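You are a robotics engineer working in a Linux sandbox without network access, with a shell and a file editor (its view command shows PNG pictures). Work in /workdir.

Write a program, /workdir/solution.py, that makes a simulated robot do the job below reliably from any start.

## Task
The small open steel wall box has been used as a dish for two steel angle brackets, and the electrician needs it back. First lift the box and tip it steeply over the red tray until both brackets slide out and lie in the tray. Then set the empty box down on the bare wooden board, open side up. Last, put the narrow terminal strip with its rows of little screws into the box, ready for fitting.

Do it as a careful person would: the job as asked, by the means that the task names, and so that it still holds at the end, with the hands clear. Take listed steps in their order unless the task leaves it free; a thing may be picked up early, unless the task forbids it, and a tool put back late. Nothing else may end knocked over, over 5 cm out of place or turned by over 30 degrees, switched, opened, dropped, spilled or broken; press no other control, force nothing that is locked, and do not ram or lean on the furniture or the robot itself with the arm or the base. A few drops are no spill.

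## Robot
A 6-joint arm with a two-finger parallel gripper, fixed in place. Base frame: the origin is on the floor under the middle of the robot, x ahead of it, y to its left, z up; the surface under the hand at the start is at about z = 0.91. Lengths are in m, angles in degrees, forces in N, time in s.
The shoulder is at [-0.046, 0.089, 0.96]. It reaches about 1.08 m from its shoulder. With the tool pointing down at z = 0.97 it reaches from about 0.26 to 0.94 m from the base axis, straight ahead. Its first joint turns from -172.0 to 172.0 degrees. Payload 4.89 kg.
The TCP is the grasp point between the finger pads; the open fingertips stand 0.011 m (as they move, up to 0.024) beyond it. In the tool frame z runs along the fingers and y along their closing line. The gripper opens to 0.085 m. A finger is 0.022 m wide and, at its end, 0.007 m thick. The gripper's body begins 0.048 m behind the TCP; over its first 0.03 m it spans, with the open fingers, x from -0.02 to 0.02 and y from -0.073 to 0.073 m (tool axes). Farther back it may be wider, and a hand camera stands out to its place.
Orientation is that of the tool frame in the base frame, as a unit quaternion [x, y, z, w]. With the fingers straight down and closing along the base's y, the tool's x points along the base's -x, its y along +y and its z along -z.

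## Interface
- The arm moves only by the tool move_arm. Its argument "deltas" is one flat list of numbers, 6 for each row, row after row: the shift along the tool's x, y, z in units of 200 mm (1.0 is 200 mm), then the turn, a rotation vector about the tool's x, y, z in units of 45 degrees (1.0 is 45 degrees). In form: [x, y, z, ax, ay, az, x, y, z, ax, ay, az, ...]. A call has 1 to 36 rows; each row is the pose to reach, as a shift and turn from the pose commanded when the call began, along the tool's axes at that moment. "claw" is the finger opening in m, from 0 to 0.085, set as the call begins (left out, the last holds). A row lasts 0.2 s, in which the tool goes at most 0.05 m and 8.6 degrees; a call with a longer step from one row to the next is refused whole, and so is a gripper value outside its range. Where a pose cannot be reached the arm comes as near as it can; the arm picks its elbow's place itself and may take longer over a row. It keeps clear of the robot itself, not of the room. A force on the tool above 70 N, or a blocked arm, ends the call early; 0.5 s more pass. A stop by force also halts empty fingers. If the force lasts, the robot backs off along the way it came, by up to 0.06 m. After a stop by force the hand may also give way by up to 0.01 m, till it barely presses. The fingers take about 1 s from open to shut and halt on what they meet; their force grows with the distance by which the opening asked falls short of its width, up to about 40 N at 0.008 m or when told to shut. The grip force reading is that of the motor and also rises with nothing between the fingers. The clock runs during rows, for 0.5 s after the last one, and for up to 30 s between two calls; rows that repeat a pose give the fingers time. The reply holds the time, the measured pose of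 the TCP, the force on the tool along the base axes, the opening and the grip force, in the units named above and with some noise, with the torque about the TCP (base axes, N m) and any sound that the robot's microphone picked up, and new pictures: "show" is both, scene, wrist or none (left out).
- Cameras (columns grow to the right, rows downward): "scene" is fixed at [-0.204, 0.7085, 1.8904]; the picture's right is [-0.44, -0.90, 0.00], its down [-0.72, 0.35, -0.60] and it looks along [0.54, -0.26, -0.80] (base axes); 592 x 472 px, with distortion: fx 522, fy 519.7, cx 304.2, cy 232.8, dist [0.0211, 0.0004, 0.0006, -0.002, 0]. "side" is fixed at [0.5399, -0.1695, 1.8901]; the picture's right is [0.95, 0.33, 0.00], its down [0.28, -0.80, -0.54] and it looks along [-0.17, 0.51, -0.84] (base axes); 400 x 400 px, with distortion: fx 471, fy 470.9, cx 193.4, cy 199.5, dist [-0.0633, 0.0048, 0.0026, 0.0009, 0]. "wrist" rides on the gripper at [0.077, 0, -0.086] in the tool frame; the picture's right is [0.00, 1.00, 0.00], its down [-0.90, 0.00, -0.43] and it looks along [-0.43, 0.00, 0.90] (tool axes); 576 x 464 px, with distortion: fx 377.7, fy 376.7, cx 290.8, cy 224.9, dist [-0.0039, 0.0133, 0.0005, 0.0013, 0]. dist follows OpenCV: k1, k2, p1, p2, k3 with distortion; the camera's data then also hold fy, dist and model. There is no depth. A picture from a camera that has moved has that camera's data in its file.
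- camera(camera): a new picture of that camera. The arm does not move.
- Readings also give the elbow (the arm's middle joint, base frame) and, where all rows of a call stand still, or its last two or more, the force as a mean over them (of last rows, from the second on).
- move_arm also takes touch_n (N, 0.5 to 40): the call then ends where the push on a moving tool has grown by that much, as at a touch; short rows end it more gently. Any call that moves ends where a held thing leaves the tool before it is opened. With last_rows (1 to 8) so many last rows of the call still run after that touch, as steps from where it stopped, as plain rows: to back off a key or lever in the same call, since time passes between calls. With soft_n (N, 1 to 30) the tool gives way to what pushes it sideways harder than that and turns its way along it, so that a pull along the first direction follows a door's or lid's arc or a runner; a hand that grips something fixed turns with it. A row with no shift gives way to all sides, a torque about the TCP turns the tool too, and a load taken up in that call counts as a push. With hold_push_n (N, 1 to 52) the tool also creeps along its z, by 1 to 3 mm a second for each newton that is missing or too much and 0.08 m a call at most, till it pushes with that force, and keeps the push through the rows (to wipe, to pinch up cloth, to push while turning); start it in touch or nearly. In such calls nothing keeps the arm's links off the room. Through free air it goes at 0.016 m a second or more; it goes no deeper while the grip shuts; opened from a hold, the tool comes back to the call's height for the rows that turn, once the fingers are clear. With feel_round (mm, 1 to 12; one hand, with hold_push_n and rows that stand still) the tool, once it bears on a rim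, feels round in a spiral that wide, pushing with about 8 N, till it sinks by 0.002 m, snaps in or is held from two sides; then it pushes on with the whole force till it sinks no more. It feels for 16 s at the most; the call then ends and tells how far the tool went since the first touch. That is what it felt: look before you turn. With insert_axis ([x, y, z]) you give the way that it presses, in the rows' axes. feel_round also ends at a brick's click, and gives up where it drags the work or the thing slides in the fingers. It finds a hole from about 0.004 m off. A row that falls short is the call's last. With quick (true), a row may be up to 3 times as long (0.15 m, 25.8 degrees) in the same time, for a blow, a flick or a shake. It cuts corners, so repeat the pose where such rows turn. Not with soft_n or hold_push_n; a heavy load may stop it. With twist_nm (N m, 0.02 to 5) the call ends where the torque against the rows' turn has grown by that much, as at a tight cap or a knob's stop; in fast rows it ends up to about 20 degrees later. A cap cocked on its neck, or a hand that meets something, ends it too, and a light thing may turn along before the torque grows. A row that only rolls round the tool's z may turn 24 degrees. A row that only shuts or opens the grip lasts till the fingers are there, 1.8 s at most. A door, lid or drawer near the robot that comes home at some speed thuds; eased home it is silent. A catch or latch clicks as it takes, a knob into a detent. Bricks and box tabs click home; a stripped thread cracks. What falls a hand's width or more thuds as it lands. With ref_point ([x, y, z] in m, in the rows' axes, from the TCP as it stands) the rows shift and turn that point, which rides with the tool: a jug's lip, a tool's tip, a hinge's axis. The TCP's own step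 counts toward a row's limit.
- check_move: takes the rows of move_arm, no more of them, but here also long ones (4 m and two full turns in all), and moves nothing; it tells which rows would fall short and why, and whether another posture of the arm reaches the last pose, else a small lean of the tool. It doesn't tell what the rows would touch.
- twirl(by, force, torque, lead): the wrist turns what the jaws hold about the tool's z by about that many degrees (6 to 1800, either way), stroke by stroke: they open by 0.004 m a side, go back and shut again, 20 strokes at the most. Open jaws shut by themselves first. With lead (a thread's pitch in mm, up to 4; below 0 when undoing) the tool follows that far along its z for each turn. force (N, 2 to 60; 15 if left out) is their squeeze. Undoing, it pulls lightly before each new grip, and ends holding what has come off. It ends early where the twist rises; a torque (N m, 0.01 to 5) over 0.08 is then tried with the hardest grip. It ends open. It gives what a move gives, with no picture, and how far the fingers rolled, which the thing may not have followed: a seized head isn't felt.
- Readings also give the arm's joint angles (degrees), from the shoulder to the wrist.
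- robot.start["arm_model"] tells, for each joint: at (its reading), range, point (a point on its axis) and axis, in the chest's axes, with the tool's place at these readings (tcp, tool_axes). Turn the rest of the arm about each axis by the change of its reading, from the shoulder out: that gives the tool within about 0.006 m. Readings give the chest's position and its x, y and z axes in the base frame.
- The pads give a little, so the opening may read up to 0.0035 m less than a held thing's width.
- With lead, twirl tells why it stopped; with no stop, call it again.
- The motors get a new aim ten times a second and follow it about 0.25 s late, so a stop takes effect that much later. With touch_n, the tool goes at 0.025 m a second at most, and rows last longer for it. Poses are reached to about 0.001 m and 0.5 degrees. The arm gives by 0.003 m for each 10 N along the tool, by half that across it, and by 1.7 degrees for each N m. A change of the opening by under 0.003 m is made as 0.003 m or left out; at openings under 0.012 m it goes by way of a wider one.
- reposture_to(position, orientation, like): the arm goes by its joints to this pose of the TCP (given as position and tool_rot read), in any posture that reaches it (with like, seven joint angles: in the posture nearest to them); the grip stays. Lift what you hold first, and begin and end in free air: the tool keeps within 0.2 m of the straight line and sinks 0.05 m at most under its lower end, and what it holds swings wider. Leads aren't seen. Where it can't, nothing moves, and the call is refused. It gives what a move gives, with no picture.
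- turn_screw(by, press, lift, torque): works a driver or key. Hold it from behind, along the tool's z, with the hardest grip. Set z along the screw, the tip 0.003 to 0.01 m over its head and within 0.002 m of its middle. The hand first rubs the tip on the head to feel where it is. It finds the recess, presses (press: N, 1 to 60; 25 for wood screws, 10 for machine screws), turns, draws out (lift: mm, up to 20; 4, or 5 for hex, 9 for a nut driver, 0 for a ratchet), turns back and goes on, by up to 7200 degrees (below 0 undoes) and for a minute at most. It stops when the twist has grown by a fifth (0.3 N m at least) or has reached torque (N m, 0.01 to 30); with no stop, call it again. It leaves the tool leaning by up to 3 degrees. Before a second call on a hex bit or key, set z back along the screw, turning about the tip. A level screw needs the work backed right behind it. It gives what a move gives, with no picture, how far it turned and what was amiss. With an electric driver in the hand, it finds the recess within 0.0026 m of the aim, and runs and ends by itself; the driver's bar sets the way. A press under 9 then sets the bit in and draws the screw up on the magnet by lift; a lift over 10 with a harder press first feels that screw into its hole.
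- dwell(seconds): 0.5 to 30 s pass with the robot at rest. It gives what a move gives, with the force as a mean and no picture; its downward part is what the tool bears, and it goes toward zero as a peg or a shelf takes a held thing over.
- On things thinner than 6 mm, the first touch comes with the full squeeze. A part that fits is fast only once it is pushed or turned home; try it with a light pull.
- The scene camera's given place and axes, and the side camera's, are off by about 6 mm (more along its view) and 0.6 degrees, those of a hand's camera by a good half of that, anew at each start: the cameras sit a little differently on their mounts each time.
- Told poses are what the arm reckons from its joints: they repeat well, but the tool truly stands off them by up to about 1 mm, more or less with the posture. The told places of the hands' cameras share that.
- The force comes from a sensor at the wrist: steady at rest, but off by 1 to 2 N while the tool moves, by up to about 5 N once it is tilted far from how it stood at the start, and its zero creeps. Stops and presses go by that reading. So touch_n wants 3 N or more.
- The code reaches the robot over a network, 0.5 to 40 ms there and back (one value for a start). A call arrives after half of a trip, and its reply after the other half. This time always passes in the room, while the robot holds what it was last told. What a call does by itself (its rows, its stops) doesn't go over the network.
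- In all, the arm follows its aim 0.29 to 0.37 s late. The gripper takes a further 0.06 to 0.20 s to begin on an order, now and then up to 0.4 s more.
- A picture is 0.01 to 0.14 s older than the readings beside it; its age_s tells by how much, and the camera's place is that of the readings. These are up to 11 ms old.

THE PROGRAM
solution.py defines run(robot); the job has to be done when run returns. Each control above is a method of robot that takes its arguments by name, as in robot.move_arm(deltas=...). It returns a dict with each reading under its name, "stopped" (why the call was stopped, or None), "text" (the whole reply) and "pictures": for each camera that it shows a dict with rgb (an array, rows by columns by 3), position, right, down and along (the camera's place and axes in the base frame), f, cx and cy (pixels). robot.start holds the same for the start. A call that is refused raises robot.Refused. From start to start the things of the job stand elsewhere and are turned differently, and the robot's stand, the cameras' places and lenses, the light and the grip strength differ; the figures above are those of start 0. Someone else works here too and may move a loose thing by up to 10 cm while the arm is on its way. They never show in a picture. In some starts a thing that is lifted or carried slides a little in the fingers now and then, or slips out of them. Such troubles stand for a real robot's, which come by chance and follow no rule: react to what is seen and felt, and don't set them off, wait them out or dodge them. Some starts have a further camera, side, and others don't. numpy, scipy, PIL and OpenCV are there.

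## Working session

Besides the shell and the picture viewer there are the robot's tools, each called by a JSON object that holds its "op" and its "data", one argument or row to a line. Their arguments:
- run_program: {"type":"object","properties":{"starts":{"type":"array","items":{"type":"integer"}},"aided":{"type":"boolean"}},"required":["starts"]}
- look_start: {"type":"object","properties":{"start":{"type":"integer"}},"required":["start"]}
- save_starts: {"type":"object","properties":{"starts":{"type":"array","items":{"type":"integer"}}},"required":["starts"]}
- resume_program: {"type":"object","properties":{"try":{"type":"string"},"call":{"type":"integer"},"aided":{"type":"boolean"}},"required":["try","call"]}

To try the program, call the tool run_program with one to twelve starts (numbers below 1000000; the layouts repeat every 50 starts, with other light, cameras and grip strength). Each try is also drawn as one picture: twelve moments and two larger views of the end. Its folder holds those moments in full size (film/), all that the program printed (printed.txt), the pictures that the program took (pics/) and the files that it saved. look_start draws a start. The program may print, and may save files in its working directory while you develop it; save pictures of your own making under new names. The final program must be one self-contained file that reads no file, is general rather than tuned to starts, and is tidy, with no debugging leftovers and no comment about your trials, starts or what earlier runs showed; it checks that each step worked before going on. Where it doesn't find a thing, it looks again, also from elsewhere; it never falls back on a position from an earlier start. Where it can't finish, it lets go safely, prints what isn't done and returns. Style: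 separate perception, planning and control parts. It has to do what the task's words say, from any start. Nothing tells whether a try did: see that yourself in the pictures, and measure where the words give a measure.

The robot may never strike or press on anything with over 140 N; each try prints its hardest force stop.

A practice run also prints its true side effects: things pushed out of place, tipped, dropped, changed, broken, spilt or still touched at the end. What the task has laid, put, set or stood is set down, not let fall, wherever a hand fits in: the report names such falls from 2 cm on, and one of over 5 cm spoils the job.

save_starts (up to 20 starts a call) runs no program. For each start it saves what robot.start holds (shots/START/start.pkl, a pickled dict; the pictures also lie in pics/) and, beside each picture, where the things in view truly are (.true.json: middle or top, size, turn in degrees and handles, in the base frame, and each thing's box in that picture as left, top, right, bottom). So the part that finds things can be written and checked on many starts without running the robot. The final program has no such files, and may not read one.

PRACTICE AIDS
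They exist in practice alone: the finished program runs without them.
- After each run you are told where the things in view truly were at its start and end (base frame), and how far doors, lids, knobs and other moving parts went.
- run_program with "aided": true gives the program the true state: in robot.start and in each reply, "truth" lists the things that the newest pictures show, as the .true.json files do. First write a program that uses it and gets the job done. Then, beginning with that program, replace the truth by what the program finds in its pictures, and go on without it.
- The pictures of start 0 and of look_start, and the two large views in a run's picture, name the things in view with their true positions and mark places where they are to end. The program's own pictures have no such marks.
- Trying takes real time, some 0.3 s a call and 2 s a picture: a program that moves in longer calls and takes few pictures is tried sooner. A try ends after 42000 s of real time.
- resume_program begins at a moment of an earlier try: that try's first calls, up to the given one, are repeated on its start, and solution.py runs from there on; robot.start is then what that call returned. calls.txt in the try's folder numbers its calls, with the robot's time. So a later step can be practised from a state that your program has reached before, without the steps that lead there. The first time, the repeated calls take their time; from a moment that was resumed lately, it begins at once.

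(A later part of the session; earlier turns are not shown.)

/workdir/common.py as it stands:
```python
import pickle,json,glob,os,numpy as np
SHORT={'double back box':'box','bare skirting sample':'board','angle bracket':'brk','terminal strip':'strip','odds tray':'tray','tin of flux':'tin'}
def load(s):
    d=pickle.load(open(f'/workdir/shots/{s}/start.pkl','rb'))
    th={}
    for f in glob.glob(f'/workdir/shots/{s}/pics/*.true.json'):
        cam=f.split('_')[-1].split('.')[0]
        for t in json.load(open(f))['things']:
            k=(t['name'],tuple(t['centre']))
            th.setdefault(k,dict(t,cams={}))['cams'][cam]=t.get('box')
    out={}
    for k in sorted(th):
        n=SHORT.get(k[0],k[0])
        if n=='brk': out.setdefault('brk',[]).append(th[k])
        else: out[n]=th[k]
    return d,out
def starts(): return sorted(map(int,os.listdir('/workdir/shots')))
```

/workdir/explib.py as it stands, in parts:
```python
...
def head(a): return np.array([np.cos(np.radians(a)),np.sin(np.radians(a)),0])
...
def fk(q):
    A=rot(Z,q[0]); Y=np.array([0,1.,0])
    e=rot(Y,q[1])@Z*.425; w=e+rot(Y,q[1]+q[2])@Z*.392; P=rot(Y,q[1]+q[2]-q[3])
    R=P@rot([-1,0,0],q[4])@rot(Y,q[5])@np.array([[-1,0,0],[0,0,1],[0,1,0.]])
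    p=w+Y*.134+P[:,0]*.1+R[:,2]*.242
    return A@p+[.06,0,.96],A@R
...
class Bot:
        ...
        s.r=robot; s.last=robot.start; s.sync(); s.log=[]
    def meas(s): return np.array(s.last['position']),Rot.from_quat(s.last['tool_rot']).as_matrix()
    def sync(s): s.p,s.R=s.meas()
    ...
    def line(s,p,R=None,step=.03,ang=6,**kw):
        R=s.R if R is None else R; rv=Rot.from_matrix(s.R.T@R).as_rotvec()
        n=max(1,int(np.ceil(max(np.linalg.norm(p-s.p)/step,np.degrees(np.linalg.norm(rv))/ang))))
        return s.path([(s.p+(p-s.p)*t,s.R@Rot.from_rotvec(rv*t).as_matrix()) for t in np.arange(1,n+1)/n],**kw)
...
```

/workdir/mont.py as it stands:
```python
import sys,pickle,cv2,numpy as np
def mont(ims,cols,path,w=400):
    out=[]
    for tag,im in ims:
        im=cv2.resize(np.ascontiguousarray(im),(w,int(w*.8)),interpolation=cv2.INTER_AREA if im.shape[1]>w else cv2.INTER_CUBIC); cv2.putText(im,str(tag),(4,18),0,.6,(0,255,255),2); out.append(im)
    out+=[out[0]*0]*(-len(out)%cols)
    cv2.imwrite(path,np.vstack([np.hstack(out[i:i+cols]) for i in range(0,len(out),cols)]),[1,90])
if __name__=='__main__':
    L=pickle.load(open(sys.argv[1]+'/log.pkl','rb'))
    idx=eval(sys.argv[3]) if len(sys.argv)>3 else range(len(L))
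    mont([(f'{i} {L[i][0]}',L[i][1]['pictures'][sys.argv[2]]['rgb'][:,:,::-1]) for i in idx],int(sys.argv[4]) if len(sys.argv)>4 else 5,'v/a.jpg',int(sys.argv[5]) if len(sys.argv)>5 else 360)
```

```bash
cd /workdir; head -10 runs/004_start8/printed.txt | cut -c1-420; python3 mont.py runs/004_start8 wrist "range(4)" 2 576
```

```text
[-93.3, -12.2, 83.9, 64.2, 81.2, -71.8] every row is in reach ['stopped', 'text', 'every row is in reach', 'truth', 'pictures']
[-96, -14, 86, 62, 79, -68] would fall short: row 11, 12 (row 11: the arm would meet the robot's body; short by 0.008 m and 4.0 degrees; no clear posture reaches the last pose from here; it does with the tool turned by [-13.0, 7.0, -2.0] degrees about the base axes) ['stopped', 'text', 'would fall short', 'truth', 'pictures']
[-120, np.float64(-6.2), np.float64(78.8), np.float64(72.7), np.float64(90.0), np.float64(-86.1)] would fall short: row 5, 6, 7, 8, 9, 10, 11, 12 (row 5: the arm would meet the robot's body; short by 0.022 m and 3.0 degrees; no clear posture reaches the last pose from here; it does with the tool turned by [-6.0, 29.0, 0.0] degrees about the base axes) ['stopped', 'text', 'would fall short', 'truth', 'pictures']
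[np.float64(-86.1), -30, 100, 70, 90, np.float64(-86.1)] every row is in reach ['stopped', 'text', 'every row is in reach', 'truth', 'pictures']
[np.float64(-86.1), -6, 79, 50, 90, np.float64(-86.1)] every row is in reach ['stopped', 'text', 'every row is in reach', 'truth', 'pictures']
[np.float64(-86.1), -6, 79, 73, 60, np.float64(-86.1)] every row is in reach ['stopped', 'text', 'every row is in reach', 'truth', 'pictures']
[np.float64(-86.1), -6, 79, 73, 90, np.float64(-26.099999999999994)] every row is in reach ['stopped', 'text', 'every row is in reach', 'truth', 'pictures']
down t 1.7 err [ 0.2 -0.4 -0.5] 0.11 F [0.3, 0.1, 0.0] T [-0.04, 0.07, 0.0] op 0.0853 0.1 q [-86.1  -8.3 103.   94.6  90.  -86.1] None {"joints allow a turn about the tool's z of": [260.0, -80.0]}
[-106, -12, 157, 171, 52, np.float64(-86.1)] every row is in reach ['stopped', 'text', 'every row is in reach', 'truth', 'pictures']
[-106, -35, 150, 160, 52, np.float64(-86.1)] every row is in reach ['stopped', 'text', 'every row is in reach', 'truth', 'pictures']
```

View /workdir/v/a.jpg

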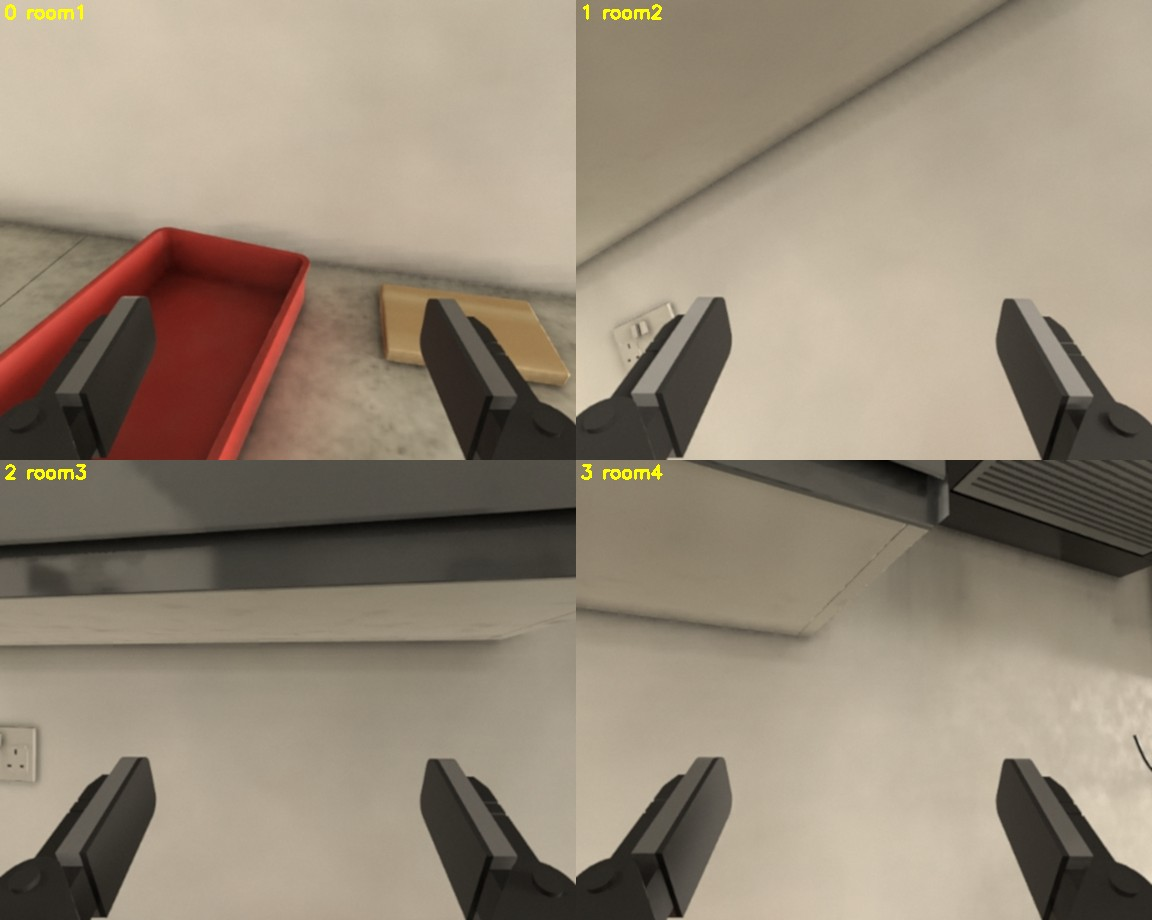

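```bash
cd /workdir; python3 - <<'E'
from explib import *
from common import load
L=pickle.load(open('runs/004_start8/log.pkl','rb'))
U=head(-45);V=head(45);M=np.array([U,V,Z])
def ray(i,x,y):
    c=L[i][1]['pictures']['wrist']; y=y*464/460
    return M@c['position'],M@(c['along']+c['right']*(x-c['cx'])/c['f']+c['down']*(y-c['cy'])/c['fy'])
def hit(r,ax,val): return r[0]+r[1]*(val-r[0][ax])/r[1][ax]
print('wall foot',hit(ray(0,20,222),2,.91),hit(ray(0,560,292),2,.91))
uw=.97
print('cab back',hit(ray(1,0,265),0,uw),hit(ray(1,424,5),0,uw),hit(ray(2,10,186),0,uw),hit(ray(2,495,180),0,uw),hit(ray(3,228,176),0,uw))
def tri(a,b):
    A=np.array([[a[1][0],-b[1][0]],[a[1][2],-b[1][2]]]);t=np.linalg.solve(A,(b[0]-a[0])[[0,2]]);return a[0]+t[0]*a[1],b[0]+t[1]*b[1]
print('pelmet bottom',tri(ray(2,288,128),ray(3,355,67)))
print('door bottom',tri(ray(2,288,66),ray(3,365,18)))
print('hood',[hit(ray(3,*p),0,uw) for p in ((545,117),)],[hit(ray(3,*p),2,1.5) for p in ((545,117),(375,55),(375,35))])
d,t=load(8);print(d['pictures']['side']['position'],d['pictures']['scene']['position'])
E
cat > exp3.py <<'E'
def run(robot):
    b=Bot(robot)
    def chk(q1,n=24):
        q0=b.q(); d=[]
        for t in np.arange(1,n+1)/n:
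            p,R=fk(q0+(np.array(q1)-q0)*t); d+=list(b.R.T@(p-b.p)/.2)+list(Rot.from_matrix(b.R.T@R).as_rotvec(degrees=True)/45)
        try: r=robot.check_move(deltas=[float(x) for x in d]); print(np.round(q1),r['text'][:190].replace('\n',' | '))
        except Exception as e: print(q1,'EXC',e)
    q=b.q(); print(q)
    for q1 in (-130,130):
        for dq in ([0,0,0,0,0],[0,25,25,0,0],[-20,0,-20,0,0],[30,0,30,0,0],[0,0,0,0,80]):
            chk([q1,*(q[1:]+dq)])
E
cat explib.py exp3.py > solution.py
```

```text
wall foot [0.9506 0.5511 0.91  ] [ 0.9443 -0.183   0.91  ]
cab back [0.97   0.7869 1.4287] [ 0.97   -0.0194  1.4232] [0.97   0.6388 1.4174] [ 0.97   -0.0962  1.4147] [ 0.97   -0.0931  1.4211]
pelmet bottom (array([0.6445, 0.1186, 1.4127]), array([ 0.6445, -0.0927,  1.4127]))
door bottom (array([0.6315, 0.1163, 1.4416]), array([ 0.6315, -0.0927,  1.4416]))
hood [array([ 0.97  , -0.8757,  1.6694])] [array([ 0.7513, -0.4906,  1.5   ]), array([ 0.7335, -0.181 ,  1.5   ]), array([ 0.7075, -0.1613,  1.5   ])]
[-0.3796 -0.5576  2.0247] [0.5438 0.2917 1.7765]
```

{"op": "run_program", "data": {
  "starts": [8,0]
}}

```text
start 8: the program ran to its end; ended at 0 s after 10 calls; force stops 0; side effects: none; picture: runs/005_start8/film.png
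truly, at the start (base frame, m): double back box middle [0.428, -0.314, 0.926], turned -45.0 degrees; odds tray middle [0.692, -0.379, 0.94], turned 128.0 degrees; angle bracket middle [0.407, -0.293, 0.934], turned -45.0 degrees; angle bracket middle [0.449, -0.336, 0.934], turned -45.0 degrees; bare skirting sample middle [0.571, -0.64, 0.919], turned 46.0 degrees; terminal strip middle [0.282, -0.373, 0.918], turned -113.0 degrees; tin of flux middle [0.393, -0.548, 0.932], turned -45.0 degrees
truly, at the end (base frame, m): double back box middle [0.428, -0.314, 0.926], turned -45.0 degrees; odds tray middle [0.692, -0.379, 0.94], turned 128.0 degrees; angle bracket middle [0.407, -0.293, 0.934], turned -45.0 degrees; angle bracket middle [0.449, -0.336, 0.934], turned -45.0 degrees; bare skirting sample middle [0.571, -0.64, 0.919], turned 46.0 degrees; terminal strip middle [0.282, -0.373, 0.918], turned -113.0 degrees; tin of flux middle [0.393, -0.548, 0.932], turned -45.0 degrees
[-86.1  -6.2  78.8  72.7  90.  -86.1]
[-130.   -6.   79.   73.   90.  -86.] would fall short: row 7, 8, 9, 10, 11, 12, 13, 14, 15, 16, 17, 18, 19, 20, 21, 22, 23, 24 (row 7: the arm would meet the robot's body; short by 0.011 m and 1.0 degrees; no clear posture reac
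[-130.   -6.  104.   98.   90.  -86.] would fall short: row 16, 17, 18, 19, 20, 21, 22, 23, 24 (row 16: the arm would meet the robot's body; short by 0.009 m and 1.0 degrees; no clear posture reaches the last pose from here)
[-130.  -26.   79.   53.   90.  -86.] would fall short: row 4, 5, 6, 7, 8, 9, 10, 11, 12, 13, 14, 15, 16, 17, 18, 19, 20, 21, 22, 23, 24 (row 4: the arm would meet the robot's body; short by 0.01 m and 1.0 degrees; no clear post
[-130.   24.   79.  103.   90.  -86.] would fall short: row 16, 17, 18, 19, 20, 21, 22, 23, 24 (row 16: the arm would meet the robot's body; short by 0.025 m and 2.0 degrees; no clear posture reaches the last pose from here)
[-130.   -6.   79.   73.   90.   -6.] would fall short: row 7, 8, 9, 10, 11, 12, 13, 14, 15, 16, 17, 18, 19, 20, 21, 22, 23, 24 (row 7: the arm would meet the robot's body; short by 0.011 m and 4.0 degrees; no clear posture reac
[130.  -6.  79.  73.  90. -86.] would fall short: row 20, 21, 22, 23, 24 (row 20: joint 6 at its end (1 is at the shoulder); short by 0.021 m and 96.0 degrees; another posture of the arm reaches the last pose)
[130.  -6. 104.  98.  90. -86.] would fall short: row 20, 21, 22, 23, 24 (row 20: joint 6 at its end (1 is at the shoulder); short by 0.022 m and 96.0 degrees; another posture of the arm reaches the last pose)
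[130. -26.  79.  53.  90. -86.] would fall short: row 15, 16, 17, 18, 19, 20, 21, 22, 23, 24 (row 15: the arm would meet the robot's body; short by 0.043 m and 7.0 degrees; another posture of the arm reaches the last pose)
[130.  24.  79. 103.  90. -86.] would fall short: row 20, 21, 22, 23, 24 (row 20: joint 6 at its end (1 is at the shoulder); short by 0.029 m and 96.0 degrees; another posture of the arm reaches the last pose)
[130.  -6.  79.  73.  90.  -6.] would fall short: row 21, 22, 23, 24 (row 21: the arm would meet the robot's body; short by 0.032 m and 3.0 degrees; another posture of the arm reaches the last pose)

start 0: the program ran to its end; ended at 0 s after 10 calls; force stops 0; side effects: none; picture: runs/005_start0/film.png
truly, at the start (base frame, m): double back box middle [0.465, 0.437, 0.926], turned 45.0 degrees; odds tray middle [0.383, 0.734, 0.94], turned 122.0 degrees; angle bracket middle [0.444, 0.416, 0.934], turned 45.0 degrees; angle bracket middle [0.487, 0.458, 0.934], turned 45.0 degrees; bare skirting sample middle [0.591, 0.595, 0.919], turned -125.0 degrees; terminal strip middle [0.466, 0.124, 0.918], turned 137.0 degrees
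truly, at the end (base frame, m): double back box middle [0.465, 0.437, 0.926], turned 45.0 degrees; odds tray middle [0.383, 0.734, 0.94], turned 122.0 degrees; angle bracket middle [0.444, 0.416, 0.934], turned 45.0 degrees; angle bracket middle [0.487, 0.458, 0.934], turned 45.0 degrees; bare skirting sample middle [0.591, 0.595, 0.919], turned -125.0 degrees; terminal strip middle [0.466, 0.124, 0.918], turned 137.0 degrees
[50.1 -6.5 79.9 73.3 90.  50.1]
[-130.   -6.   80.   73.   90.   50.] would fall short: row 20, 21, 22, 23, 24 (row 20: the arm would meet the robot's body; short by 0.016 m and 2.0 degrees; no clear posture reaches the last pose from here; it does with the to
[-130.   -6.  105.   98.   90.   50.] would fall short: row 22, 23, 24 (row 22: the arm would meet the robot's body; short by 0.013 m and 2.0 degrees; no clear posture reaches the last pose from here)
[-130.  -26.   80.   53.   90.   50.] would fall short: row 17, 18, 19, 20, 21, 22, 23, 24 (row 17: the arm would meet the robot's body; short by 0.025 m and 5.0 degrees; no clear posture reaches the last pose from here; it does
[-130.   24.   80.  103.   90.   50.] would fall short: row 22, 23, 24 (row 22: the arm would meet the robot's body; short by 0.075 m and 7.0 degrees; no clear posture reaches the last pose from here)
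[-130.   -6.   80.   73.   90.  130.] would fall short: row 17, 18, 19, 20, 21, 22, 23, 24 (row 17: joint 6 at its end (1 is at the shoulder); short by 0.014 m and 76.0 degrees; no clear posture reaches the last pose from here; 
[130.  -6.  80.  73.  90.  50.] would fall short: row 15, 16, 17, 18, 19, 20, 21, 22, 23, 24 (row 15: the arm would meet the robot's body; short by 0.012 m and 2.0 degrees; another posture of the arm reaches the last pose)
[130.  -6. 105.  98.  90.  50.] would fall short: row 15, 16, 17, 18, 19, 20, 21, 22, 23, 24 (row 15: the arm would meet the robot's body; short by 0.014 m and 2.0 degrees; another posture of the arm reaches the last pose)
[130. -26.  80.  53.  90.  50.] would fall short: row 9, 10, 11, 12, 13, 14, 15, 16, 17, 18, 19, 20, 21, 22, 23, 24 (row 9: the arm would meet the robot's body; short by 0.021 m and 3.0 degrees; another posture of the arm 
[130.  24.  80. 103.  90.  50.] would fall short: row 23, 24 (row 23: the arm would meet the robot's body; short by 0.013 m and 1.0 degrees; another posture of the arm reaches the last pose)
[130.  -6.  80.  73.  90. 130.] would fall short: row 15, 16, 17, 18, 19, 20, 21, 22, 23, 24 (row 15: the arm would meet the robot's body; short by 0.012 m and 0.0 degrees; another posture of the arm reaches the last pose)
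```

```bash
cd /workdir; cat >> common.py <<'E'
def proj(c,P):
    d=P-c['position']
    x=d@c['right'];y=d@c['down'];z=d@c['along']
    x=x/z;y=y/z
    k1,k2,p1,p2,k3=c['dist'];r2=x*x+y*y
    g=1+k1*r2+k2*r2*r2+k3*r2**3
    xd=x*g+2*p1*x*y+p2*(r2+2*x*x);yd=y*g+p1*(r2+2*y*y)+2*p2*x*y
    return np.stack([c['f']*xd+c['cx'],c['fy']*yd+c['cy']],-1),z
E
python3 - <<'E'
from explib import *
from common import *
import cv2
L=pickle.load(open('runs/003_start8/log.pkl','rb'))
ims=[]
for i,x in ((4,.011),(21,.011),(25,.011),(21,.007)):
    rep=L[i][1];c=rep['pictures']['wrist'];R=Rot.from_quat(rep['tool_rot']).as_matrix();p=np.array(rep['position'])
    ys=np.arange(-.08,.08,.0002);zs=np.arange(.035,-.045,-.0002)
    P=p+x*R[:,0]+ys[None,:,None]*R[:,1]+zs[:,None,None]*R[:,2]
    uv,z=proj(c,P)
    im=cv2.remap(c['rgb'][:,:,::-1].copy(),uv[...,0].astype('f'),uv[...,1].astype('f'),1)
    im=(255*(im/255)**.7).astype('u1')
    for y in np.arange(-.07,.08,.01):
        k=int(round((y+.08)/.0002));cv2.line(im,(k,0),(k,400),(0,160,160));cv2.putText(im,f'{y*1000:.0f}',(k,10),0,.4,(0,255,255))
    for y in np.arange(-.04,.035,.01):
        k=int(round((.035-y)/.0002));cv2.line(im,(0,k),(800,k),(0,160,160));cv2.putText(im,f'{y*1000:.0f}',(0,k),0,.4,(0,255,255))
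    cv2.putText(im,f'{rep["opening"]} x={x}',(300,40),0,.6,(0,0,255),2)
    ims.append(im[:400,:800])
cv2.imwrite('v/a.jpg',np.vstack([np.hstack(ims[:2]),np.hstack(ims[2:])]),[1,92])
# wall foot: strongest line along v beyond the things, from the fixed cameras
for s in starts():
    d,t=load(s);U=head(t['box']['yaw']);V=head(t['box']['yaw']+90)
    bd=t['board'];c0=np.array(bd['centre']);a=np.radians(bd['yaw']-t['box']['yaw'])
    far=c0@U+abs(np.cos(a))*.08+abs(np.sin(a))*.05
    us=np.arange(far-.75,far+.1,.002);vs=c0@V+np.arange(-.7,.7,.004)
    P=us[:,None,None]*U+vs[None,:,None]*V+[0,0,.91]
    o=[]
    for cam in('scene','side'):
        c=d['pictures'][cam];uv,z=proj(c,P)
        g=cv2.remap(c['rgb'].astype('f').mean(2),uv[...,0].astype('f'),uv[...,1].astype('f'),1,borderValue=np.nan)
        dg=np.log(g[2:]+5)-np.log(g[:-2]+5)
        hob=np.nansum(np.clip(dg-.2,0,.3),1); k=np.argmax(hob*(us[1:-1]>far-.2)); 
        o.append(round((us[1+k]-far)*1000))
    print(s,o,end='; ')
E
```

```text
0 [-30, 26]; 1 [34, -60]; 2 [80, -174]; 3 [-8, -50]; 4 [-32, -160]; 5 [92, -150]; 6 [-62, -52]; 7 [42, 44]; 8 [2, -4]; 9 [58, -6]; 10 [30, -36]; 11 [-28, -50]; 12 [-28, -22]; 13 [26, -158]; 14 [-42, -52]; 15 [-10, -18]; 16 [-50, -26]; 17 [-48, -188]; 18 [-2, -60]; 19 [28, 34]; 20 [-174, -28]; 21 [28, 14]; 22 [62, 66]; 23 [-146, 36]; 24 [-144, -134]; 25 [-190, -18]; 26 [12, 16]; 27 [28, 48]; 28 [-38, -748]; 29 [-182, -150]; 30 [-38, -36]; 31 [-52, -78]; 32 [64, 8]; 33 [-22, -126]; 34 [-162, 16]; 35 [70, -150]; 36 [-40, -22]; 37 [-48, -52]; 38 [98, 66]; 39 [4, 34]; 
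```

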